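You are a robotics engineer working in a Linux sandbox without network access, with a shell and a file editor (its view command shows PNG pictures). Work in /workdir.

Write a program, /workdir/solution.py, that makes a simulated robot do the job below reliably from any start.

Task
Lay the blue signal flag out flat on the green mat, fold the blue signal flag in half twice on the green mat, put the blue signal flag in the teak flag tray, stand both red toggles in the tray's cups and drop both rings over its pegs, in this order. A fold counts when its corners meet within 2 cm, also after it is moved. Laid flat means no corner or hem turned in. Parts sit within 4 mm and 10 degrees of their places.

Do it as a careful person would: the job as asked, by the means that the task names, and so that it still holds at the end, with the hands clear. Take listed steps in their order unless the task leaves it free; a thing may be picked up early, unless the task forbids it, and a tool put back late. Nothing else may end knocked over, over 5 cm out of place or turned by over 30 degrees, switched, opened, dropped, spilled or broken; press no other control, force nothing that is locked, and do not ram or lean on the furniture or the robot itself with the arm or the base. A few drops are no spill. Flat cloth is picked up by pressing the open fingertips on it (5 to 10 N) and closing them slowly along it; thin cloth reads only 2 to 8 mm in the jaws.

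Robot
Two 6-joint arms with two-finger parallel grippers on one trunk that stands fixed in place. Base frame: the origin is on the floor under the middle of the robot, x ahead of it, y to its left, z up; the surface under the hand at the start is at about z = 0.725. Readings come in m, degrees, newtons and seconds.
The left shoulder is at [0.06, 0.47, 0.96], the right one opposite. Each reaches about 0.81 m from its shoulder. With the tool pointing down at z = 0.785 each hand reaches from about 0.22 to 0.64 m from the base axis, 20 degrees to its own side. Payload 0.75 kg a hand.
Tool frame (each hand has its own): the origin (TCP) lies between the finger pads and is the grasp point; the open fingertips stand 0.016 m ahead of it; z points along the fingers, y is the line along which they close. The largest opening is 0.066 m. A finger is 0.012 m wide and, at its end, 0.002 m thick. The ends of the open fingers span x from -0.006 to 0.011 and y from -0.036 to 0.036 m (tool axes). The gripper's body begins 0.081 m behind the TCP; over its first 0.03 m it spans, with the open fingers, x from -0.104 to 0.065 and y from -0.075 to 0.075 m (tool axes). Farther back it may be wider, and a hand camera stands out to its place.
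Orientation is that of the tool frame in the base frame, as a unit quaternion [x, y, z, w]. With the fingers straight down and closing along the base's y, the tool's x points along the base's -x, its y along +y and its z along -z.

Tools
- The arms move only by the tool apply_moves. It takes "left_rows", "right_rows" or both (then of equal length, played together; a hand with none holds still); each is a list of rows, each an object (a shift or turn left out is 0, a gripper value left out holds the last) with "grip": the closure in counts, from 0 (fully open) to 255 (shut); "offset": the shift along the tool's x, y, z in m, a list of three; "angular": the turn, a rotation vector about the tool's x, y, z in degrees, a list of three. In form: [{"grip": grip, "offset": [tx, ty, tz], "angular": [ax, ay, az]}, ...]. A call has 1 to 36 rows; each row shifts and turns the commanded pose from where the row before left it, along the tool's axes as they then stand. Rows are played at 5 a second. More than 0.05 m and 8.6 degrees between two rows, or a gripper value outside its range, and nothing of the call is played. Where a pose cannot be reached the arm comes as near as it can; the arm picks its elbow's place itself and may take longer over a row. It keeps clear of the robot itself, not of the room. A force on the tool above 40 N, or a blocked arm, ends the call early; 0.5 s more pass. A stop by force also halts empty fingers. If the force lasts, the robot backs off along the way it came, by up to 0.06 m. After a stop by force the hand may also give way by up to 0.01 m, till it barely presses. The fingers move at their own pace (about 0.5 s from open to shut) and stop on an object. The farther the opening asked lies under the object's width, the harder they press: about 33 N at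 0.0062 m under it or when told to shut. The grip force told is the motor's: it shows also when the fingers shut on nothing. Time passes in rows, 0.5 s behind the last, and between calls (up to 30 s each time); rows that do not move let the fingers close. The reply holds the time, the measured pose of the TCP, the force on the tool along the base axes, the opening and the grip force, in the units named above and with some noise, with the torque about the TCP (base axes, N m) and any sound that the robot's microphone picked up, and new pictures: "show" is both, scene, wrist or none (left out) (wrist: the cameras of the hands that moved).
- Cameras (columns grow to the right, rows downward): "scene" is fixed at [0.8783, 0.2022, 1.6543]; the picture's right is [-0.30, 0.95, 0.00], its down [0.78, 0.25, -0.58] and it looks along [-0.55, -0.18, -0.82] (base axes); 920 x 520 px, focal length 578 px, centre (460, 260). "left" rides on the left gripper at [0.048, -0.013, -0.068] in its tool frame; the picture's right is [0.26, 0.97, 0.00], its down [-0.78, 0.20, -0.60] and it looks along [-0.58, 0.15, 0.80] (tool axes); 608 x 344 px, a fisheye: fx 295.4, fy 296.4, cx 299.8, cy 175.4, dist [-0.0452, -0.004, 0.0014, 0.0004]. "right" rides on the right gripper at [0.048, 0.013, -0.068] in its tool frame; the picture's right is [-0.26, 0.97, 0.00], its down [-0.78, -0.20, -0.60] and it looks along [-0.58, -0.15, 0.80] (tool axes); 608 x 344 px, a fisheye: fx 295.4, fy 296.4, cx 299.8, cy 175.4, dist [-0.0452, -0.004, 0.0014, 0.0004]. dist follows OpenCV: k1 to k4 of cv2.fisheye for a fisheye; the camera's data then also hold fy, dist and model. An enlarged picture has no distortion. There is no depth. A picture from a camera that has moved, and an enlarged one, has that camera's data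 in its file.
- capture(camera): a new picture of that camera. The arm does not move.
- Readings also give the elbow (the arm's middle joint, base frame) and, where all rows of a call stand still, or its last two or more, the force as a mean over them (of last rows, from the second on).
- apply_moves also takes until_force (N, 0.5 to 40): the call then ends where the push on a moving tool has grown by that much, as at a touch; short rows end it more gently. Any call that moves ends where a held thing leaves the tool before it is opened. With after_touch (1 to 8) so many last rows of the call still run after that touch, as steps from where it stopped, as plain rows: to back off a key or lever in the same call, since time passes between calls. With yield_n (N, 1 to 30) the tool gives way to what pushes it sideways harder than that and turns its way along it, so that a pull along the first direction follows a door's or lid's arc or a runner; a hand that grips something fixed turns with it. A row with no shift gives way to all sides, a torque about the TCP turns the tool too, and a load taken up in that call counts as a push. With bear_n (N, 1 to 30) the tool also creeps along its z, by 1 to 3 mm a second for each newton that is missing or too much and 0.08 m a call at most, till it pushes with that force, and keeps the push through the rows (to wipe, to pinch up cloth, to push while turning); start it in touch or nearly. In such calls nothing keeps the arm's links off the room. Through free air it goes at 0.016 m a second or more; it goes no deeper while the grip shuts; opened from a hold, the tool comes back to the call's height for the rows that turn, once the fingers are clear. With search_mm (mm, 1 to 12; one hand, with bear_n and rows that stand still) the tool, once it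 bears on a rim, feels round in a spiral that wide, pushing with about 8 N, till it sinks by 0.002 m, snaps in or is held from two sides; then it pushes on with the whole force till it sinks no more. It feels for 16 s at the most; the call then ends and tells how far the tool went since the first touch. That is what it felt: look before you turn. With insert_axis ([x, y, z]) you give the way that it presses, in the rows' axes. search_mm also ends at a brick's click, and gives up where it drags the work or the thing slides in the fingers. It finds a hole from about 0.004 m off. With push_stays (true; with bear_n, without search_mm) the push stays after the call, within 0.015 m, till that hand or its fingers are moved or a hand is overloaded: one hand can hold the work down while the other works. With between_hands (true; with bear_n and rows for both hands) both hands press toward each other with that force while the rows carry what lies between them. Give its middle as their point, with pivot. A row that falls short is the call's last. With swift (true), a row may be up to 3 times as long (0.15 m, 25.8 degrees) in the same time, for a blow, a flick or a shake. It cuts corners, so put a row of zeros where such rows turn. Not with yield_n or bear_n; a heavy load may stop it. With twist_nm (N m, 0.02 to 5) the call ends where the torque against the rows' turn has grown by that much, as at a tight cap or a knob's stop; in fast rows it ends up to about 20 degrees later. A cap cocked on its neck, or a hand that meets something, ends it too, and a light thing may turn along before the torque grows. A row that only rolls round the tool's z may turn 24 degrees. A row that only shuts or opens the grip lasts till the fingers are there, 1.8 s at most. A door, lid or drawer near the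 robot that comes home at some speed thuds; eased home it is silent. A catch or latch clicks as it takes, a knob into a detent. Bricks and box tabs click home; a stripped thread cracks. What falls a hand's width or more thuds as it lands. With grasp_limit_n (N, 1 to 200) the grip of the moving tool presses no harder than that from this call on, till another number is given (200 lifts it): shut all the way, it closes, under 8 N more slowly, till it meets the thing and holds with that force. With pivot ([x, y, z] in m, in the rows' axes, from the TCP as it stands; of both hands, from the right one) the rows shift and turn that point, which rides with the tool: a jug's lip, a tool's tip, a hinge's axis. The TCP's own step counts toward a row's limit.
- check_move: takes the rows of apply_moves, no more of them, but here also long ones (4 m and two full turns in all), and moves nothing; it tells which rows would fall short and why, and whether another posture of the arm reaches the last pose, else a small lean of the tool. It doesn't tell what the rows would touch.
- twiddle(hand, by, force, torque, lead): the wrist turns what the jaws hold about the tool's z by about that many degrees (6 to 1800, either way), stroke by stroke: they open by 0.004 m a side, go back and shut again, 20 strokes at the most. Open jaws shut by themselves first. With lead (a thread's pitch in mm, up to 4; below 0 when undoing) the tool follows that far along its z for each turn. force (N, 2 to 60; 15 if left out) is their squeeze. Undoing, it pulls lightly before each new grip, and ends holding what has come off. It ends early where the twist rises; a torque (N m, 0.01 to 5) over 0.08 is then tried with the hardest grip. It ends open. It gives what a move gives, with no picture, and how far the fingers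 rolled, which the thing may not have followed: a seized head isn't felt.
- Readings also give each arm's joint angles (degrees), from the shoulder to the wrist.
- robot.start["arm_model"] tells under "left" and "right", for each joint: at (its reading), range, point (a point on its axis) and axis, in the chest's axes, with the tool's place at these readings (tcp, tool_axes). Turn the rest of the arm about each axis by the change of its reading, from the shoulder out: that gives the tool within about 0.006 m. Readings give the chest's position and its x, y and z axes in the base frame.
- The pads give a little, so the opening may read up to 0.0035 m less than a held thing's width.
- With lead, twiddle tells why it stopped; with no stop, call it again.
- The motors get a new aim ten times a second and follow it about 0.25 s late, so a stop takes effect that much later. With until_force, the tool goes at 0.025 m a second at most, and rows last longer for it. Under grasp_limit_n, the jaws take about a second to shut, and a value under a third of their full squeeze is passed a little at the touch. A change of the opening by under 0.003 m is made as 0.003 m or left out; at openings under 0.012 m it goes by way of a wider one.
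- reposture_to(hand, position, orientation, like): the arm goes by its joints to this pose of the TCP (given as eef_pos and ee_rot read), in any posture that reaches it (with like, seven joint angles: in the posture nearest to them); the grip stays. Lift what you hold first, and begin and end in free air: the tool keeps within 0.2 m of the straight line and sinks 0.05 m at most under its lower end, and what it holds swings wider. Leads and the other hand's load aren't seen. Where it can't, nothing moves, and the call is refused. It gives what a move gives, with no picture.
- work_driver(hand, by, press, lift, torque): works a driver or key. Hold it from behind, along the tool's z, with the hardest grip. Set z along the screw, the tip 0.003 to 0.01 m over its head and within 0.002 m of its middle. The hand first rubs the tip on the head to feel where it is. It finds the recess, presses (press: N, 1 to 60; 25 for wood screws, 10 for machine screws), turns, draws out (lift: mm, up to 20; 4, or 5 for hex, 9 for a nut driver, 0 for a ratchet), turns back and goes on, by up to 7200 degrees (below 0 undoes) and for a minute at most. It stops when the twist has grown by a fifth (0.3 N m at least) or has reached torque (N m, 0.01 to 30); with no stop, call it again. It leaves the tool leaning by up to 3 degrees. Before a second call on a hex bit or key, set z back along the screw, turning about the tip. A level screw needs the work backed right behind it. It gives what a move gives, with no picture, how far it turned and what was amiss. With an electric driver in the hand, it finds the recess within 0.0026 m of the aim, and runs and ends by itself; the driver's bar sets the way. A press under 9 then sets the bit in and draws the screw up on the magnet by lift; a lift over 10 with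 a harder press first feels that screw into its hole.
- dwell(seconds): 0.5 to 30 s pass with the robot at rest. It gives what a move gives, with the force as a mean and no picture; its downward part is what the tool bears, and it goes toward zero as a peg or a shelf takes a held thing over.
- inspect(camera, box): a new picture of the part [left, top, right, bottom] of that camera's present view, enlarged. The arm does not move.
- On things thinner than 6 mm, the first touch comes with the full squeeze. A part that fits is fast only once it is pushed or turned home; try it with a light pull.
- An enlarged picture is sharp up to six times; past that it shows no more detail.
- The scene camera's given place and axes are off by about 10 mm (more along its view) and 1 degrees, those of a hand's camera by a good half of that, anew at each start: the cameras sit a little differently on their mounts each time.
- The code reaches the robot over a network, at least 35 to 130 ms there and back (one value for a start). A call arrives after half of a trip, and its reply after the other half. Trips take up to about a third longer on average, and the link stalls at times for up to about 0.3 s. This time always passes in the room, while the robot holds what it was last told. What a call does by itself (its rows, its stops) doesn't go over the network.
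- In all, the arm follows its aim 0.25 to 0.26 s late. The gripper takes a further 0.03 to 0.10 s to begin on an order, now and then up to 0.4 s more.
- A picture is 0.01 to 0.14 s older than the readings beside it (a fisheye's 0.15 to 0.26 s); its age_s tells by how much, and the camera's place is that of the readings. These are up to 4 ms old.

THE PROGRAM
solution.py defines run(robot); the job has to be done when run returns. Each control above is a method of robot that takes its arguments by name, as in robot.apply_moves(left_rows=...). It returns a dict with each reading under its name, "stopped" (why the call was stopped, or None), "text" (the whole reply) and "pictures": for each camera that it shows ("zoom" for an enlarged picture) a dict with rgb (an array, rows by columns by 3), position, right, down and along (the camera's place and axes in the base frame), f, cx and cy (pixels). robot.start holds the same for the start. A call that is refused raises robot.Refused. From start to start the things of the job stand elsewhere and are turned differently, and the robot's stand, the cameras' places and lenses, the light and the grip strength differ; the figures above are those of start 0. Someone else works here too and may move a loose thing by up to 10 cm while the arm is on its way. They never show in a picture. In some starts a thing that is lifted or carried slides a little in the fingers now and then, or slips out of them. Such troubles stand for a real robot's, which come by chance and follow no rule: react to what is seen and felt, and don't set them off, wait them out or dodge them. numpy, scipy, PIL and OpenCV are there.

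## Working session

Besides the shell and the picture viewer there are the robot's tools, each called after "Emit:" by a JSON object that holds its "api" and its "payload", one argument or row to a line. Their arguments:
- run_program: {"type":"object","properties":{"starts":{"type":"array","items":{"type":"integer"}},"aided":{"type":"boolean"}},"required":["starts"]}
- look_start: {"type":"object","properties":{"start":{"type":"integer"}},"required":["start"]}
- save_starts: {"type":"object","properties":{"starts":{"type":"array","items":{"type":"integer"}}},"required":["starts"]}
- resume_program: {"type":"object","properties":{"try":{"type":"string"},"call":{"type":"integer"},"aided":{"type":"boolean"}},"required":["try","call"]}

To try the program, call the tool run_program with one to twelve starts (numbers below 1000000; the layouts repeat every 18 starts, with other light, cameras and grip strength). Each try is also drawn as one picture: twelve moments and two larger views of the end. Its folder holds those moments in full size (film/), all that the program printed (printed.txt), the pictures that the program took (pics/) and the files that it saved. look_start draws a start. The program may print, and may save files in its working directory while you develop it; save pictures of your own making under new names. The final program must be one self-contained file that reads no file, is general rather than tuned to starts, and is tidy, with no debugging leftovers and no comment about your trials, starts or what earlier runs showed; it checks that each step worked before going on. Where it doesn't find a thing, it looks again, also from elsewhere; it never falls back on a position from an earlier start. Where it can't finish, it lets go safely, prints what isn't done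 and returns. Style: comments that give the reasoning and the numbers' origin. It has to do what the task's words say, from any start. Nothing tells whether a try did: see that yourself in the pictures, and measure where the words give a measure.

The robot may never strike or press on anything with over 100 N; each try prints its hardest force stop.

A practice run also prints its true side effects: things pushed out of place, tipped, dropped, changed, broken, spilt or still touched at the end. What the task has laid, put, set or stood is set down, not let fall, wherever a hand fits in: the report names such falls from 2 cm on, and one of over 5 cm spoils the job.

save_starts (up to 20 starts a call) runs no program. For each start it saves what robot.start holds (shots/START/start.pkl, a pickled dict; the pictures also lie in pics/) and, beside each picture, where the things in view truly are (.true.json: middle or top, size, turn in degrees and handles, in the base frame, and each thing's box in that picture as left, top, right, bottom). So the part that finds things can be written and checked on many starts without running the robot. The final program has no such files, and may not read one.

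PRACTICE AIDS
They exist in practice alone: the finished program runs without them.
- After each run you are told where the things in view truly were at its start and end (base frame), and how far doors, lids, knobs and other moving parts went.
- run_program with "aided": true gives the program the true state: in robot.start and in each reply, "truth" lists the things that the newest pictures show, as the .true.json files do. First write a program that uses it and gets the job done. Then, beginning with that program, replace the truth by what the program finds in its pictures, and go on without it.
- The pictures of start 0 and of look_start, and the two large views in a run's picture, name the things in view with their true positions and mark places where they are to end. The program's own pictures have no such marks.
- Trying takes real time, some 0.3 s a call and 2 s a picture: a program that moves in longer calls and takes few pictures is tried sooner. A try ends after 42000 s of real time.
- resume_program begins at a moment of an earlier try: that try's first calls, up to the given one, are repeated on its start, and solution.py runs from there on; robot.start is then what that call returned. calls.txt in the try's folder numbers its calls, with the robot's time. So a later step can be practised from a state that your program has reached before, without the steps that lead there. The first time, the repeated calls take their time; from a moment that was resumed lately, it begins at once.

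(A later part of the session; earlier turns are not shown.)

```bash
cd /workdir && cat dev/xc3.py dev/x18.py dev/x16.py dev/x13.py dev/show.sh dev/fake.py dev/build.py
```

```text
def begin(robot):
    if robot.start['t']>1:
        s0=pickle.load(open('/workdir/shots/0/start.pkl','rb'))
        for k in ('arm_model','chest axes','chest position'): robot.start.setdefault(k,s0[k])
    rig=Rig(robot); L,R=rig.arms
    mat=load_cal(rig,f'/workdir/runs/010_start{START}/cal.pkl')
    for a in rig.arms: a.grip=255*(1-a.width/JAW)
    rig.scene_view=View(robot.start['pictures']['scene'],rig.scene) if 'scene' in robot.start.get('pictures',{}) else rig.look(rig.scene)
    if not thing(rig.reply,'blue signal flag'): rig.hold([L],1,show='scene')
    return rig,mat,mat.place[:2]-np.array([0.415,0.005])
def spun(yaw,t,psi): return attitude(yaw,t)@turn(UP*np.radians(psi))
def low_tip(p,R,w):
    j=R[:,1]*np.sign(R[2,1]); return tips_at(np.asarray(p)+j*w/2-0.0025*R[:,0],R)
def slide_strip(rig,off,xh,yl):
    L,R=rig.arms; C=corners(rig,off,2) if not FAKE else FC
    mL=(C[0]+C[3])/2; mR=(C[1]+C[2])/2; u=unit(mL-mR); d=np.cross(u,UP); W=np.linalg.norm(mL-mR)
    G={L:tips_at(mL+0.062*d-0.035*u,attitude(bearing(-u),10)),R:tips_at(mR+0.062*d+0.035*u,attitude(bearing(u),10))}
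    rig.move(lifted(G,0.05),0.22,jaws={L:0.05,R:0.05}); press(rig,G,5,opening=0.05,clear=0.012,within=0.004)
    M=frame(turn(UP*np.radians(90-bearing(u))),at((xh,yl),TABLE))@frame(np.eye(3),-mL)
    drag(rig,{a:M@a.pose for a in (L,R)},5); let_up(rig,[L,R]); tr(rig,'slid',off,[L,R])
FC=np.array([[.38,.15,TABLE],[.38,-.22,TABLE],[.38,-.22,TABLE],[.38,.15,TABLE]])
def ruck(rig,G,w0,w1,F,off,tag):
    arms=list(G); rig.move(lifted(G,0.05),0.22,jaws={a:w0 for a in arms})
    press(rig,G,F,opening=w0,clear=0.012,within=0.002)
    stroke(rig,arms,[[w0],[w0-0.008],[(w0+w1)/2-0.004,w1]],F); tr(rig,tag+'ruck',off,arms)
    rig.run({a:[a.joints]*2 for a in arms},push={a:-UP*1.0 for a in arms})
    rig.move({a:[shifted(a.pose,UP*0.004),shifted(a.pose,UP*0.008),shifted(a.pose,UP*0.04)] for a in arms},0.08); tr(rig,tag+'ruckup',off,arms)
def fold2(rig,off,first=0.009,w0=0.066,wr=0.044,t=30,w=0.042,deep=0.011,slide=0.015,hend=0.016,tend=20,lead=0.020,pics=True,inset=0.015):
    L,R=rig.arms
    def cs(): return true3(rig,off) if not FAKE else FC-[0.1,-0.04,0]
    def see(tag,z=False):
        tr(rig,tag,off,[R])
        if pics: zoom(rig,R,tag,(120,0,480,220)) if z else wrist(rig,R,tag)
    C=cs(); u=unit((C[0]+C[3]-C[1]-C[2])*[1,1,0]); d=np.cross(u,UP); yaw=bearing(d)
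    c=u*max(C[1]@u,C[2]@u)+d*max(C[1]@d,C[2]@d)+UP*TABLE; hem=u*(C[1]@u-c@u)
    mid=c+d*(first+w0/2)+hem; R0=tilted(attitude(yaw,0),u,-t)
    A=low_tip(mid-u*0.03+UP*0.04,R0,w); B=low_tip(mid-u*0.012+UP*0.004,R0,w); D=low_tip(mid+u*deep+UP*0.004,R0,w)
    G={L:tips_at(c+d*(first+w0/2)+u*inset,attitude(yaw+90,-36))}
    check({R:[A,B,D],L:[G[L]]*3},'insert')
    rig.move({L:[shifted(L.pose,UP*0.05),tips_at(tips_of(G[L])+u*0.2+UP*0.12,attitude(yaw,0))],R:[shifted(R.pose,UP*0.05),shifted(A,UP*0.03)]},0.22,jaws={L:w0,R:w})
    rig.move({L:shifted(G[L],UP*0.05+u*0.02),R:A},0.22)
    press(rig,G,8,opening=w0,clear=0.012,within=0.002)
    stroke(rig,[L],[[w0],[w0-0.008],[wr]],8); tr(rig,'2ruck',off,[L,R])
    if pics: zoom(rig,L,'2ruck',(120,0,480,220))
    rig.move({R:B},0.08); rig.settle({R:B},0.001,3); see('2before',True)
    rig.move({R:D},0.04); see('2in',True)
    E=low_tip(mid+u*(deep+0.004)+UP*0.005,R0,0)
    rig.move({R:E},0.02,jaws={R:0},rest=2); see('2shut',True)
    rig.run({L:[L.joints]*2},push={L:-UP*1.0}); rig.move({L:[shifted(L.pose,UP*0.006),shifted(L.pose,UP*0.03+u*0.02),shifted(L.pose,UP*0.12+u*0.2)]},0.2)
    rig.move({R:shifted(E,UP*0.04+u*0.008),L:shifted(L.pose,u*0.18)},0.2); see('2up',True)
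    if not FAKE and cs()[[1,2],2].min()<TABLE+0.012: return
    p0=tips_of(E); al=first+w0/2-slide; r=0.180-0.018; yo=0.02; Xp=p0[0]
    def P(y,h,tl,lean=10): return tips_at([Xp,y,TABLE+h],tilted(attitude(0,lean),Y,tl))
    def low(): C=cs(); return (C[0]+C[3])/2
    rig.move({R:[P(p0[1]+0.01,0.09,-20),P(-0.185,r+0.015,-10)]},0.1)
    rig.move({R:P(-0.185-np.clip(low()[1]-yo,0,0.10),r+0.015,-10)},0.1); see('2drag')
    yl=low()[1] if not FAKE else yo; yf=yl-0.177; Xp=low()[0]+al
    def arc2(deg): b=np.radians(deg); q=r*(1-0.13*np.sin(2*b)); return P(yf+q*np.sin(b),q*np.cos(b)+0.012,tend*min(1,deg/50))
    Pa={R:[arc2(a) for a in (0,25,50,70)]}; check(Pa,'arc2'); rig.move(Pa,0.1); see('2at70')
    if not FAKE: C=cs(); Xp=low()[0]+np.clip(tips_of(R.pose)[0]-(C[1,0]+C[2,0])/2,al-0.01,al+0.015); yl=low()[1]
    E={R:P(yl-lead,hend,tend)}; check({R:[E[R]]},'end2')
    rig.move(E,0.05); rig.settle(E,0.002,1); see('2laid',True)
    let_go(rig,E,Y,0.022,0.012,off,'2',low=min(hend,0.016))
    rig.move({R:viewpoint(R,low(),0.15,0,0)},0.2); wrist(rig,R,'2see'); shot(rig,'2see'); tr(rig,'FOLD2',off,[R])
def run2(robot):
    rig,mat,off=begin(robot); L,R=rig.arms; tr(rig,'begin',off,[L,R])
    fold2(rig,off,first=0.007,w0=0.066,wr=0.040,t=35,w=0.040,slide=0,inset=0.040,deep=0.015)
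def run2(robot):
    rig=Rig(robot); L,R=rig.arms; both=[L,R]
    mat=load_cal(rig,f'/workdir/runs/010_start{START}/cal.pkl'); rig.scene_view=View(robot.start['pictures']['scene'],rig.scene)
    off=mat.place[:2]-thing(robot.start,'green mat')[0]['top'][:2]; my=mat.place[1]
    #   a along fast hend wopen
    P1=[(30,35,0,15,12),(30,45,1,22,12),(30,55,0,30,12),(30,35,1,30,25),(30,45,0,15,25),(30,55,1,22,25),
        (28,15,0,12,12),(28,15,1,20,12),(36,45,0,30,12),(36,45,1,22,12),(28,62,0,25,12),(28,25,1,15,12)][V%12]
    #   a along fast hend wopen dip tilt
    P2=[(28,35,0,22,12,1.2,20),(28,45,0,22,12,1.2,20),(28,35,1,22,12,1.2,0),(28,45,1,30,25,1.2,20),(28,10,0,12,12,1.2,20),(28,10,1,20,12,0.8,20),
        (28,35,1,22,12,0.8,20),(28,45,0,22,25,0.8,0),(22,10,0,12,12,1.2,20),(34,40,0,30,12,1.2,20),(28,22,0,18,12,1.2,20),(28,10,0,12,12,1.2,0)][V%12]
    log('mode',P1,P2)
    flatten(rig,mat,off,0.27)
    a,along,fast,hend,wo=P1; a/=1000; along/=1000; hend/=1000; wo/=1000; F=10; lean=6+along*100
    for attempt in range(2):
        C=corners(rig,off,1); u=unit(C[3]-C[2]); out=np.cross(u,UP); w=a+0.008
        G={L:tips_at(C[3]-along*u-(a-w/2)*out,attitude(bearing(-u),lean)),R:tips_at(C[2]+along*u-(a-w/2)*out,attitude(bearing(u),lean))}
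        check({k:[T] for k,T in G.items()},'pick')
        scoop(rig,G,{L:out,R:out},w,F,0.0003,fast); tr(rig,'1shut',off,both); zoom(rig,R,'1shut')
        rig.move({k:shifted(T,UP*0.04-out*0.012) for k,T in G.items()},0.08); tr(rig,'1up',off,both)
        if FAKE or min(L.width,R.width)>0.0003: break
        if attempt: return
        rig.move(lifted(G,0.008),0.08); rig.hold(both,2,jaws={L:w,R:w}); rig.move(lifted(G,0.04),0.1); a+=0.004
    r=0.142-a/2-0.01; tilt=25
    def goal():
        C=corners(rig,off,1); u=unit(C[0]-C[1]); out=np.cross(u,UP)
        return {L:C[0]-along*u,R:C[1]+along*u},out,{L:attitude(bearing(-u),lean),R:attitude(bearing(u),lean)}
    r=0.142-a
    def arc(deg):
        c,out,Rs=goal(); b=np.radians(deg); q=r*(1-0.13*abs(np.sin(2*b)))
        return {k:tips_at(c[k]+out*(0.140-q*np.sin(b))+UP*(q*np.cos(b)+0.008),tilted(Rs[k],-out,tilt*np.clip((deg+45)/90,0,1))) for k in both}
    Pa=path([arc(d) for d in (-45,-20,0,25,50,66)]); check(Pa,'arc'); rig.move(Pa,0.1); tr(rig,'1at66',off,both); wrist(rig,R,'1at66')
    c,out,Rs=goal(); d=a+0.002 if along>0.03 else 0.024
    while True:
        E={k:tips_at(c[k]+out*d+UP*hend,tilted(Rs[k],-out,tilt)) for k in both}
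        if min(map(platform_gap,E.values()))>0.02 or tilt<5: break
        tilt-=3
    log('tilt',tilt); check({k:[T] for k,T in E.items()},'end')
    rig.move(E,0.05); rig.settle(E,0.002,1); tr(rig,'1laid',off,both); wrist(rig,R,'1laid')
    let_go(rig,E,-out,a,wo,off,'1',low=min(hend,0.014))
    def survey(tag):
        c,out,Rs=goal(); rig.move({k:viewpoint(k,c[k]+out*0.0+k.side*Y*along,0.15,-k.side*90,0) for k in both},0.2)
        for k in both: wrist(rig,k,tag)
    survey('1see'); shot(rig,'1see')
    for _ in range(2):
        C=corners(rig,off,2); c,out,Rs=goal(); u=np.cross(UP,out); gap={L:(C[3]-C[0])@out,R:(C[2]-C[1])@out}
        if FAKE: gap={L:0.02,R:0.01}
        edge={L:C[0]-u*(max(0,(C[0]-C[3])@u)+0.010),R:C[1]+u*(max(0,(C[2]-C[1])@u)+0.010)}
        jobs={k:(edge[k],out,gap[k],bearing(-k.side*u)) for k in both if 0.008<gap[k]<0.06}
        if not jobs: break
        micro(rig,jobs,off,'m1')
    tr(rig,'FOLD1',off,both)
    # fold 2, right hand
    a,along,fast,hend,wo,dip,tilt=P2; a/=1000; along/=1000; hend/=1000; wo/=1000; dip/=1000; F=12; lean=10
    rig.move({L:frame(attitude(-75,35),[0.33,0.30,0.88]),R:shifted(R.pose,UP*0.03)},0.2)
    C=corners(rig,off,2) if not FAKE else np.array([[.28,.19,TABLE],[.28,-.18,TABLE],[.28,-.18,TABLE],[.28,.19,TABLE]])
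    u=unit(C[1]+C[2]-C[0]-C[3]); a0=np.cross(UP,u); hem=sorted([C[1]@u,C[2]@u]); w=a+0.007+min(hem[1]-hem[0],0.012)
    T=tips_at(u*(hem[0]-a+w/2)+a0*(max(C[1]@a0,C[2]@a0)+along)+UP*TABLE,attitude(bearing(a0),lean))
    rig.move({R:shifted(T,UP*0.06)},0.2); wrist(rig,R,'2above')
    scoop(rig,{R:T},{R:u},w,F,dip,fast); tr(rig,'2shut',off,[R]); wrist(rig,R,'2shut')
    rig.move({R:shifted(T,UP*0.05-u*0.012)},0.08); tr(rig,'2up',off,[R])
    if not FAKE and true3(rig,off)[[1,2],2].min()<TABLE+0.03: return
    r=0.180-a; yo=0.02; Xp=tips_of(T)[0]; R0=attitude(0,lean)
    def P(y,h,t=0): return tips_at([Xp,y,TABLE+h],tilted(R0,Y,t))
    def low(): C=corners(rig,off,2); return (C[0]+C[3])/2 if not FAKE else at((0.28,yo),TABLE)
    rig.move({R:P(-0.185,r+0.015)},0.1)
    rig.move({R:P(-0.185-np.clip(low()[1]-yo,0,0.10),r+0.015)},0.1); tr(rig,'2drag',off,[R])
    def aim():
        if FAKE: return 0.28+along
        C=true3(rig,off); return low()[0]+np.clip(tips_of(R.pose)[0]-(C[1,0]+C[2,0])/2,along-0.01,along+0.015)
    yf=low()[1]-0.177; Xp=aim()
    def arc2(deg): b=np.radians(deg); q=r*(1-0.13*np.sin(2*b)); return P(yf+q*np.sin(b),q*np.cos(b)+0.012,tilt*min(1,(deg+20)/70))
    Pa={R:[arc2(d) for d in (0,25,50,70)]}; check(Pa,'arc2'); rig.move(Pa,0.1); tr(rig,'2at70',off,[R]); wrist(rig,R,'2at70')
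    d=a+0.002 if along>0.03 else 0.018
    Xp=aim(); E={R:P(low()[1]-d,hend,tilt)}; check({R:[E[R]]},'end2')
    rig.move(E,0.05); rig.settle(E,0.002,1); tr(rig,'2laid',off,[R]); wrist(rig,R,'2laid')
    let_go(rig,E,Y,a,wo,off,'2',low=min(hend,0.016))
    rig.move({R:viewpoint(R,low(),0.15,0,0)},0.2); wrist(rig,R,'2see'); shot(rig,'2see')
    C=corners(rig,off,2); gap=min(C[0,1],C[3,1])-min(C[1,1],C[2,1])
    if FAKE: gap=0.02; C[:,1]=yo; C[:,0]=0.28
    if 0.009<gap<0.06:
        micro(rig,{R:(at((C[:,0].max()+0.010,min(C[0,1],C[3,1])),TABLE),-Y,gap,0)},off,'m2',dip=0.001)
    tr(rig,'FOLD2',off,[R])
def scoop(rig,arm,T,w,F,dip):
    press(rig,{arm:rolled(T,np.degrees(dip/w))},F,opening=w,clear=0.012)
    st=[[x] for x in np.arange(w,0.0115,-0.0045)]
    stroke(rig,[arm],st+[[0,0]],F,{arm:dip/w})
def wipe(rig,arm,p,way,F=4,roll=2.0,lean=10):
    R=attitude(bearing(way)+90,lean); T=rolled(tips_at(p,R),-roll); T=resting(T)
    rig.move({arm:shifted(T,UP*0.03)},0.15,jaws={arm:0.004}); rig.move({arm:shifted(T,UP*0.001)},0.05,free=False); bear(rig,{arm:F})
    G=rolled(shifted(arm.pose,way*0.031),-roll); rig.run({arm:arm.line([G],[6])},push={arm:-UP*F},jaws={arm:JAW},rest=1)
    log('   wipe slope',np.degrees(slope(arm)).round(1),'z',((tips_of(arm.pose)[2]-TABLE)*1000).round(1),arm.force[2],rig.reply['stopped'] or '')
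    rig.run({arm:[arm.joints]},push={arm:-UP*1.0}); rig.move({arm:[shifted(arm.pose,UP*0.006),shifted(arm.pose,UP*0.03)]},0.12)
def run2(robot):
    rig=Rig(robot); L,R=rig.arms
    mat=load_cal(rig,f'/workdir/runs/010_start{START}/cal.pkl'); rig.scene_view=View(robot.start['pictures']['scene'],rig.scene)
    off=mat.place[:2]-thing(robot.start,'green mat')[0]['top'][:2]; my=mat.place[1]
    a,along,lean,F,dip,hend,diag=[(18,25,10,10,.4,8,0),(25,25,0,14,.7,20,1),(18,45,0,10,.7,8,1),(25,45,10,14,.4,20,0),(18,60,10,14,.7,20,1),(25,60,0,10,.4,8,0),
        (22,35,0,14,.4,8,0),(22,35,10,10,.7,20,1),(15,45,10,14,.7,8,0),(22,50,10,10,.5,5,1),(28,20,10,10,.5,5,0),(20,40,5,18,.6,14,1)][V%12]
    log('mode',a,along,lean,F,dip,hend,diag); a/=1000; along/=1000; hend/=1000
    flatten(rig,mat,off); 
    rig.move({a_:shifted(a_.pose,UP*0.14+[0,a_.side*0.08,0]) for a_ in rig.arms},0.22); shot(rig,'flat'); wrist(rig,L,'flat'); wrist(rig,R,'flat')
    fold1(rig,mat,off,'near',relay=[(0.085,0.04,30),(0.10,0.04,30),(0.095,0.045,15)][V%3])
    rig.move({R:viewpoint(R,at((0.37,-0.12),TABLE),0.22,100,10),L:viewpoint(L,at((0.37,0.185),TABLE),0.15,0,5)},0.22); shot(rig,'fold1'); wrist(rig,L,'fold1'); wrist(rig,R,'fold1')
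    C=corners(rig,off,2); mL=(C[0]+C[3])/2; mR=(C[1]+C[2])/2; u=unit(mL-mR); a0=np.cross(u,UP)
    corner=u*(C[0]@u)+a0*(mL@a0)+UP*TABLE; w=a+0.008
    rig.move({R:viewpoint(R,at((0.38,0.06),0.76),0.30,90,40),L:tips_at(corner-a0*along-u*0.01+UP*0.06,attitude(bearing(a0),lean))},0.22)
    for attempt in range(3):
        p=corner-a0*along-u*(a-w/2); T=tips_at(p,attitude(bearing(a0),lean))
        scoop(rig,L,T,w,F,-(dip+0.2*attempt)/1000); rel2(rig,'shut',off,L); wrist(rig,L,'shut')
        rig.move({L:shifted(T,UP*0.05-u*0.012)},0.08); rel2(rig,'up',off,L); wrist(rig,L,'up'); wrist(rig,R,'up')
        C=np.array(thing(rig.reply,'blue signal flag')[0]['own_corners'])
        if FAKE or min(C[0,2],C[3,2])>TABLE+0.04: break
        rig.move({L:shifted(T,UP*0.006)},0.08); rig.hold([L],2,jaws={L:w+0.015}); rig.move({L:shifted(T,UP*0.05)},0.1); rel2(rig,'retry',off,L)
        C=corners(rig,off,2); corner=u*(C[0]@u)+a0*(C[0]@a0)+UP*TABLE; a+=0.004; w=a+0.008
    r=0.180-a; yo=-0.015; X=p[0]; R0=attitude(0,10); Y=np.array([0,1.,0])
    def P(y,h,tilt=0): return tips_at([X,y,TABLE+h],turn([np.radians(tilt),0,0])@R0)
    rig.move({L:P(0.20,r+0.02)},0.1)
    C=corners(rig,off,2); s=np.clip(yo-(C[1][1]+C[2][1])/2,0,0.12)
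    rig.move({L:P(0.20+s,r+0.02)},0.1); rel2(rig,'dragged',off,L)
    def target():
        C=corners(rig,off,2); c=(C[1]+C[2])/2
        return np.array([X,yo]) if FAKE else np.array([c[0]-along+0.003,c[1]])
    yf=target()[1]+0.177; X=target()[0]; k=0.87
    def arc(deg): b=np.radians(deg); q=r*(1-(1-k)*np.sin(2*b)); return P(yf-q*np.sin(b),q*np.cos(b)+0.012,10*np.sin(2*b))
    rig.move({L:arc(0)},0.1); rel2(rig,'apex',off,L); wrist(rig,R,'apex'); wrist(rig,L,'apex'); shot(rig,'apex')
    check({L:[arc(d) for d in (25,50,72)]},'arc')
    rig.move({L:[arc(25),arc(50),arc(72)]},0.08); rel2(rig,'72',off,L); wrist(rig,L,'72'); wrist(rig,R,'72')
    X,y=target(); y=y+a+0.004+0.3*hend
    check({L:[P(y,hend)]},'end'); rig.move({L:[P(y+0.008,hend+0.015),P(y,hend)]},0.05); rig.settle({L:P(y,hend)},0.002,2); rel2(rig,'laid',off,L); wrist(rig,L,'laid'); wrist(rig,R,'laid')
    rig.hold([L],3,jaws={L:0.055}); rel2(rig,'open',off,L); rig.move({L:[P(y-0.02,0.012,-3),P(y-0.055,0.008,-10),P(y-0.055,0.05,-10)]},0.06); rel2(rig,'brushed',off,L)
    rig.move({L:viewpoint(L,at((X+0.01,y),TABLE),0.16,0,10),R:viewpoint(R,at((0.38,0.0),0.73),0.25,90,40)},0.2); wrist(rig,L,'brushed'); wrist(rig,R,'brushed')
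    C=corners(rig,off,2); c=(C[1]+C[2])/2 if not FAKE else at((0.40,yo),TABLE)
    tracks=[(c+[-0.08,0.055,0],-Y),(c+[-0.045,0.055,0],-Y),(c+[-0.012,0.055,0],-Y)] if not diag else [(c+[-0.06,0.055,0],-Y),(c+[-0.04,0.045,0],heading(-50))]
    for i,(q,way) in enumerate(tracks): wipe(rig,L,q,way); rel2(rig,f'wipe{i}',off,L)
    rig.move({L:viewpoint(L,at((X+0.01,y),TABLE),0.16,0,10)},0.2); rel2(rig,'FOLD2',off,L); wrist(rig,L,'fold2'); wrist(rig,R,'fold2')
    piv=c+[-0.05,0.04,0]
    rig.move({R:park(R),L:tips_at(piv+UP*0.06,attitude(80,0))},0.22)
    press(rig,{L:tips_at(piv,attitude(80,0))},5,clear=0.012,within=0.003)
    for yaw in (-10,-100): drag(rig,{L:tips_at(piv,attitude(yaw,0))},5)
    let_up(rig,[L]); rig.move({L:frame(attitude(-60,10),[0.36,0.3,0.9])},0.22); rel2(rig,'TURNED',off,L)
    v=shot(rig,'turned'); pl=Plan(v,piv-Y*0.05,np.array([0.12,0.16]),TABLE+0.008,0.002); b=pl.points[opened(is_blue(smooth(pl.rgb)),1)]
    b=b[np.abs(b[:,0]-piv[0]-0.015)<0.03]; ye=np.percentile(b[:,1],0.5) if len(b) else piv[1]-0.13; log('fold edge',ye-piv[1])
    a3=[0.025,0.035][V%2]; w=a3+0.012; q=at((piv[0]+0.015,ye+a3-w/2),TABLE); G={R:tips_at(q,attitude(0,10))}
    rig.move({R:shifted(G[R],UP*0.06)},0.22); press(rig,G,5,opening=w,clear=0.02,within=0.002); stroke(rig,[R],[[w],[w-0.012,w-0.024,0,0]],5,{R:0.0007/w}); rig.hold([R],1); rel2(rig,'shut3',off,R); wrist(rig,R,'shut3')
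    tc=at(np.array((0.408,-0.359))+off,0.731); ty=24; A=heading(ty); Lf=heading(ty+90); bar=Bar(G,-Y)
    rim=tc+0.122*Lf; end=rim-0.195*Lf; h=0.055
    B=bar.path([(q,0.025,0,10),(rim+0.035*Lf,h,ty-8,25),(rim-0.06*Lf,h,ty,20),(end,0.04,ty,5),(end,0.018,ty,5)]); check(B,'carry'); rig.move(B,0.08); rel2(rig,'in',off,R)
    rig.hold([R],2,jaws={R:0.03}); rig.move({R:[shifted(R.pose,UP*0.05),viewpoint(R,tc,0.25,ty,10)]},0.12); rel2(rig,'TRAY',off,R); wrist(rig,R,'tray')
d=${1:-$(ls -d /workdir/runs/* | tail -1)}; grep -E "REL|mode" $d/log.txt | sed 's/   REL //; s/, /,/g' | cut -c1-200; tail -5 $d/printed.txt; cd $d; python3 /workdir/dev/mont.py ${2:-4} ${3:-440} s*.jpg
"""A kinematic stand-in for syntax/reach checks: replays pictures, moves perfectly."""
import pickle,sys,os,numpy as np,json
from scipy.spatial.transform import Rotation as Rot
class Fake:
    class Refused(Exception): pass
    def __init__(s,start):
        s.start=pickle.load(open(f'/workdir/shots/{start}/start.pkl','rb')); s.start['truth']=json.load(open(f'/workdir/shots/{start}/pics/000_scene.true.json'))['things']; s.r=dict(s.start)
    def apply_moves(s,**k):
        r=dict(s.r)
        for h in('left','right'):
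            p=np.array(r[h+'_eef_pos']);R=Rot.from_quat(r[h+'_ee_rot']);rows=k.get(h+'_rows',[]); assert len(rows)<=36
            for w in rows:
                assert np.linalg.norm(w['offset'])<=0.05*(3 if k.get('swift') else 1) and np.linalg.norm(w['angular'])<=8.6*(3 if k.get('swift') else 1) and 0<=w.get('grip',0)<=255,w
                p=p+R.apply(w['offset']);R=R*Rot.from_rotvec(w['angular'],degrees=True); r['t']+=0.2/len([x for x in k if x.endswith('rows')])
                a=s.arms[h]; q,ok=a.solve(s.S.frame(R.as_matrix(),p),np.radians(r[h+'_joint angles'])[a.real]); 
                if not ok: print('unreachable',h,p)
                J=np.zeros(7);J[a.real]=np.degrees(q);r[h+'_joint angles']=J
                if 'grip' in w: r[h+'_grip_width']=0.066*(1-w['grip']/255)
            r[h+'_eef_pos']=p;r[h+'_ee_rot']=R.as_quat(); r[h+'_ft_force']=[0,0,s.arms[h].felt]
        r['t']+=0.5; s.r=r; return r
    def capture(s,camera): return s.r
    def inspect(s,camera,box): return {'pictures':{'zoom':s.start['pictures'][camera]}}
if __name__=='__main__':
    st=int(sys.argv[1]); d=f'/tmp/fake_start{st}'; os.makedirs(d,exist_ok=True); os.chdir(d); sys.path.insert(0,'/workdir')
    import solution as S
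    f=Fake(st%18); f.S=S; f.arms={h:S.Arm(h,f.start) for h in('left','right')}
    for a in f.arms.values(): a.felt=0
    S.STIFFNESS=S.STIFFNESS*1e4; S.STICTION=S.STICTION*1e-3; S.bear=lambda *a:None
    def cal(rig):
        for a in rig.arms: a.fingers=None
        return S.Mat(*f.start['truth'][1]['top'][:2],0)
    S.FAKE=True; S.calibrate=cal; S.load_cal=lambda rig,*a,**k: cal(rig); S.run(f); print('t',f.r['t'])
"""build.py [experiment.py]: solution.py = src/*.py (+ dev helpers + experiment)"""
import sys,glob
s='\n\n'.join(open(f).read() for f in sorted(glob.glob('/workdir/src/*.py')))
open('/workdir/dev/sol.py','w').write(s)
if len(sys.argv)>1: s+='\n\n'+open('/workdir/dev/devtools.py').read()+'\n\n'+'\n\n'.join(open(f).read() for f in sys.argv[1:])
open('/workdir/solution.py','w').write(s)
compile(s,'solution.py','exec')
```

```bash
cd /workdir && cat dev/plan2.py; cat dev/layouts.py; ls dev/*.png; cat shots/5/pics/000_scene.true.json | head -c 2500
```

```text
import sys,pickle; sys.path.insert(0,'/workdir/dev'); import sol; from sol import *
st=pickle.load(open('/workdir/shots/0/start.pkl','rb')); L,R=Arm('left',st),Arm('right',st)
def show(P):
    q={a:a.posture(p[0]) for a,p in P.items()}
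    for k in range(len(P[L])):
        s=''
        for a in (L,R):
            T=P[a][k]; q[a],ok=a.solve(T,q[a]); s+=f"{a.name[0]} {tips_of(T).round(3)} {a.stretch(T):.3f}{'' if ok else '!!'} {np.degrees(q[a][3:]).round()} plat {platform_gap(T)*1000:.0f} | "
        print(s,'gap',round(hand_gap(P[L][k],P[R][k])*1000))
np.set_printoptions(suppress=True)
if __name__=='__main__':
  for ln in (20,28):
    G={L:resting(tips_at([0.405,0.0,TABLE],attitude(0,0))),R:resting(tips_at([0.30,0.0,TABLE],attitude(0,ln)))}
    bar=Bar(G,np.array([0,1.,0]))
    show(bar.path([(bar.middle,0),((0.34,0.03),0.18),((0.43,0.0),0.18,45,0,10),((0.48,-0.03),0.18,50,20,10),((0.50,-0.02),0.18,65,30,0),((0.42,0.02),0.13,80,25,0),((0.31,0.02),0.015,80,10,0),((0.29,0.02),0.015,80,0,0),((0.29,0.05),0.015,60,10,0)])); print()
import json,numpy as np,cv2
ims=[]
for s in range(18):
    T=json.load(open(f'/workdir/shots/{s}/pics/000_scene.true.json'))['things']
    im=np.full((310,620,3),255,np.uint8)
    def P(p): return (int(310-p[1]*500),int(310-(p[0]-0.12)*500))
    def rect(c,sx,sy,yaw,col):
        a=np.radians(yaw);R=np.array([[np.cos(a),-np.sin(a)],[np.sin(a),np.cos(a)]])
        cv2.polylines(im,[np.array([P(c[:2]+R@[i*sx/2,j*sy/2]) for i,j in((-1,-1),(1,-1),(1,1),(-1,1))])],True,col,1)
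    for t in T:
        n=t['name'];c=np.array(t.get('centre',t.get('top',[0,0,0])))
        if n=='green mat': rect(c,0.38,0.46,0,(0,160,0)); rect(c,0.30,0.38,0,(255,200,200)); m=c
        if n=='blue signal flag': cv2.polylines(im,[np.array([P(p) for p in t['own_corners']])],True,(255,0,0),1)
        if n=='teak flag tray': rect(c,t['size'][0],t['size'][1],t['yaw'],(0,100,200))
        if n=='teak flag tray inside': rect(c,t['size'][0],t['size'][1],t['yaw'],(0,100,200))
        if n=='toggle board': rect(c,t['size'][0],t['size'][1],t['yaw'],(0,200,200))
        if n=='flag toggle': cv2.circle(im,P(c),5,(0,0,255),-1)
        if n=='halyard ring': cv2.circle(im,P(c),7,(90,90,90),2)
    cv2.line(im,P([0.2,1]),P([0.2,-1]),(0,0,0)); cv2.circle(im,P([0.13,.47]),3,(0,0,0));cv2.circle(im,P([0.13,-.47]),3,(0,0,0))
    cv2.putText(im,f'{s} mat {m[0]} {m[1]}',(5,20),0,0.6,(0,0,0),1); ims.append(im)
cv2.imwrite('/workdir/dev/layouts.png',np.vstack([np.hstack(ims[i:i+3]) for i in range(0,18,3)]))
dev/layouts.png
dev/m.png
dev/m1.png
dev/sheet0.png
dev/sheet1.png
dev/sheet2.png
{"time_s": 0.0, "things": [{"name": "blue signal flag", "centre": [0.416, -0.03, 0.732], "corners": [[0.566, 0.047, 0.725], [0.277, 0.091, 0.725], [0.268, -0.163, 0.736], [0.568, -0.155, 0.725]], "top_z": 0.755, "own_corners": [[0.277, 0.091, 0.725], [0.268, -0.163, 0.736], [0.568, -0.155, 0.725], [0.572, 0.04, 0.727]], "lies_open": 0.63, "box": [392, 268, 652, 458]}, {"name": "green mat", "top": [0.415, -0.045, 0.725], "size": [0.46, 0.38], "yaw": -90.0}, {"name": "teak flag tray inside", "top": [0.41, -0.312, 0.731], "size": [0.238, 0.223], "yaw": -85.0}, {"name": "teak flag tray", "centre": [0.385, -0.314, 0.741], "size": [0.25, 0.285, 0.032], "yaw": -85.0, "tilt": 0, "foot_top_z": [0.725, 0.757], "box": [206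, 346, 526, 520]}, {"name": "flag toggle", "centre": [0.276, 0.396, 0.747], "size": [0.018, 0.018, 0.045], "yaw": 141.0, "tilt": 0, "foot_top_z": [0.725, 0.77], "box": [596, 174, 608, 199]}, {"name": "halyard ring", "centre": [0.334, 0.378, 0.728], "size": [0.03, 0.03, 0.007], "yaw": -102.0, "tilt": 0, "foot_top_z": [0.725, 0.732], "box": [615, 204, 631, 215]}, {"name": "flag toggle", "centre": [0.368, 0.281, 0.756], "size": [0.018, 0.018, 0.045], "yaw": 175.0, "tilt": 0, "foot_top_z": [0.734, 0.779], "box": [607, 212, 621, 238]}, {"name": "halyard ring", "centre": [0.416, 0.356, 0.734], "size": [0.03, 0.03, 0.007], "yaw": -18.0, "tilt": 26, "foot_top_z": [0.724, 0.744], "box": [650, 223, 666, 233]}, {"name": "toggle board", "centre": [0.35, 0.285, 0.733], "size": [0.13, 0.14, 0.016], "yaw": -90.0, "tilt": 0, "foot_top_z": [0.725, 0.741], "box": [551, 203, 658, 267]}]}
```

```bash
cd /workdir && grep -E "REL" runs/026*/log.txt | cut -c1-220; cat runs/026*/calls.txt | tail -5; ls runs/026*/
```

```text
   REL begin    t62 l[298, 181, 31]w24.8 r[296, -157, 36]w20.8 C [286, 198, 0] [280, -176, 2] [285, -170, 2] [289, 191, 7] d03 10 d12 8 MAX 374 open 0.45 top 0.741 
   REL 2ruck    t77 l[327, -131, 2]w39.6 r[329, -190, 55]w38.8 C [285, 196, 0] [296, -175, 5] [297, -168, 4] [288, 189, 7] d03 10 d12 7 MAX 371 open 0.43 top 0.748 
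   REL 2before  t78 r[328, -172, 16]w38.8 C [285, 196, 0] [296, -175, 5] [297, -168, 4] [288, 189, 7] d03 10 d12 7 MAX 371 open 0.43 top 0.748 
   REL 2in      t80 r[328, -146, 15]w38.8 C [285, 196, 0] [301, -170, 11] [300, -167, 9] [288, 189, 7] d03 10 d12 4 MAX 367 open 0.42 top 0.748 
   REL 2shut    t82 r[326, -155, 5]w1.6 C [285, 194, 0] [299, -165, 12] [296, -161, 11] [285, 183, 8] d03 14 d12 5 MAX 359 open 0.41 top 0.754 
   REL 2up      t87 r[326, -151, 43]w1.6 C [286, 192, 0] [299, -160, 51] [295, -155, 52] [285, 180, 8] d03 14 d12 6 MAX 356 open 0.41 top 0.779 
   REL 2drag    t90 r[330, -219, 178]w1.6 C [295, 32, 0] [301, -224, 186] [303, -211, 188] [293, 20, 8] d03 15 d12 13 MAX 316 open 0.31 top 0.917 
   REL 2at70    t94 r[333, -16, 59]w1.6 C [295, 28, 0] [308, -6, 62] [310, -1, 58] [292, 15, 7] d03 15 d12 7 MAX 72 open 0.23 top 0.796 
   REL 2laid    t97 r[322, 1, 9]w1.6 C [294, 29, 0] [298, 12, 10] [308, 17, 10] [291, 18, 8] d03 14 d12 11 MAX 21 open 0.22 top 0.773 
   REL 2open    t98 r[322, -8, 11]w11.6 C [293, 28, 0] [303, 4, 15] [311, 13, 8] [291, 17, 7] d03 13 d12 14 MAX 30 open 0.23 top 0.769 
   REL 2free    t100 r[323, 24, 57]w11.6 C [293, 28, 0] [300, 10, 5] [311, 15, 2] [291, 17, 7] d03 13 d12 12 MAX 22 open 0.23 top 0.77 
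   REL FOLD2    t101 r[287, 31, 56]w11.6 C [293, 28, 0] [300, 10, 5] [311, 15, 2] [291, 17, 7] d03 13 d12 12 MAX 22 open 0.23 top 0.77 
85 98.3 s apply_moves
86 100.4 s apply_moves
87 101.4 s apply_moves
88 101.5 s capture
89 101.6 s inspect
calls.txt
film
film.png
log.txt
pics
printed.txt
s01_2ruckl.jpg
s02_2beforer.jpg
s03_2inr.jpg
s04_2shutr.jpg
s05_2upr.jpg
s06_2dragr.jpg
s07_2at70r.jpg
s08_2laidr.jpg
s09_2seer.jpg
s10_2see.jpg
solution.py
views.pkl
```

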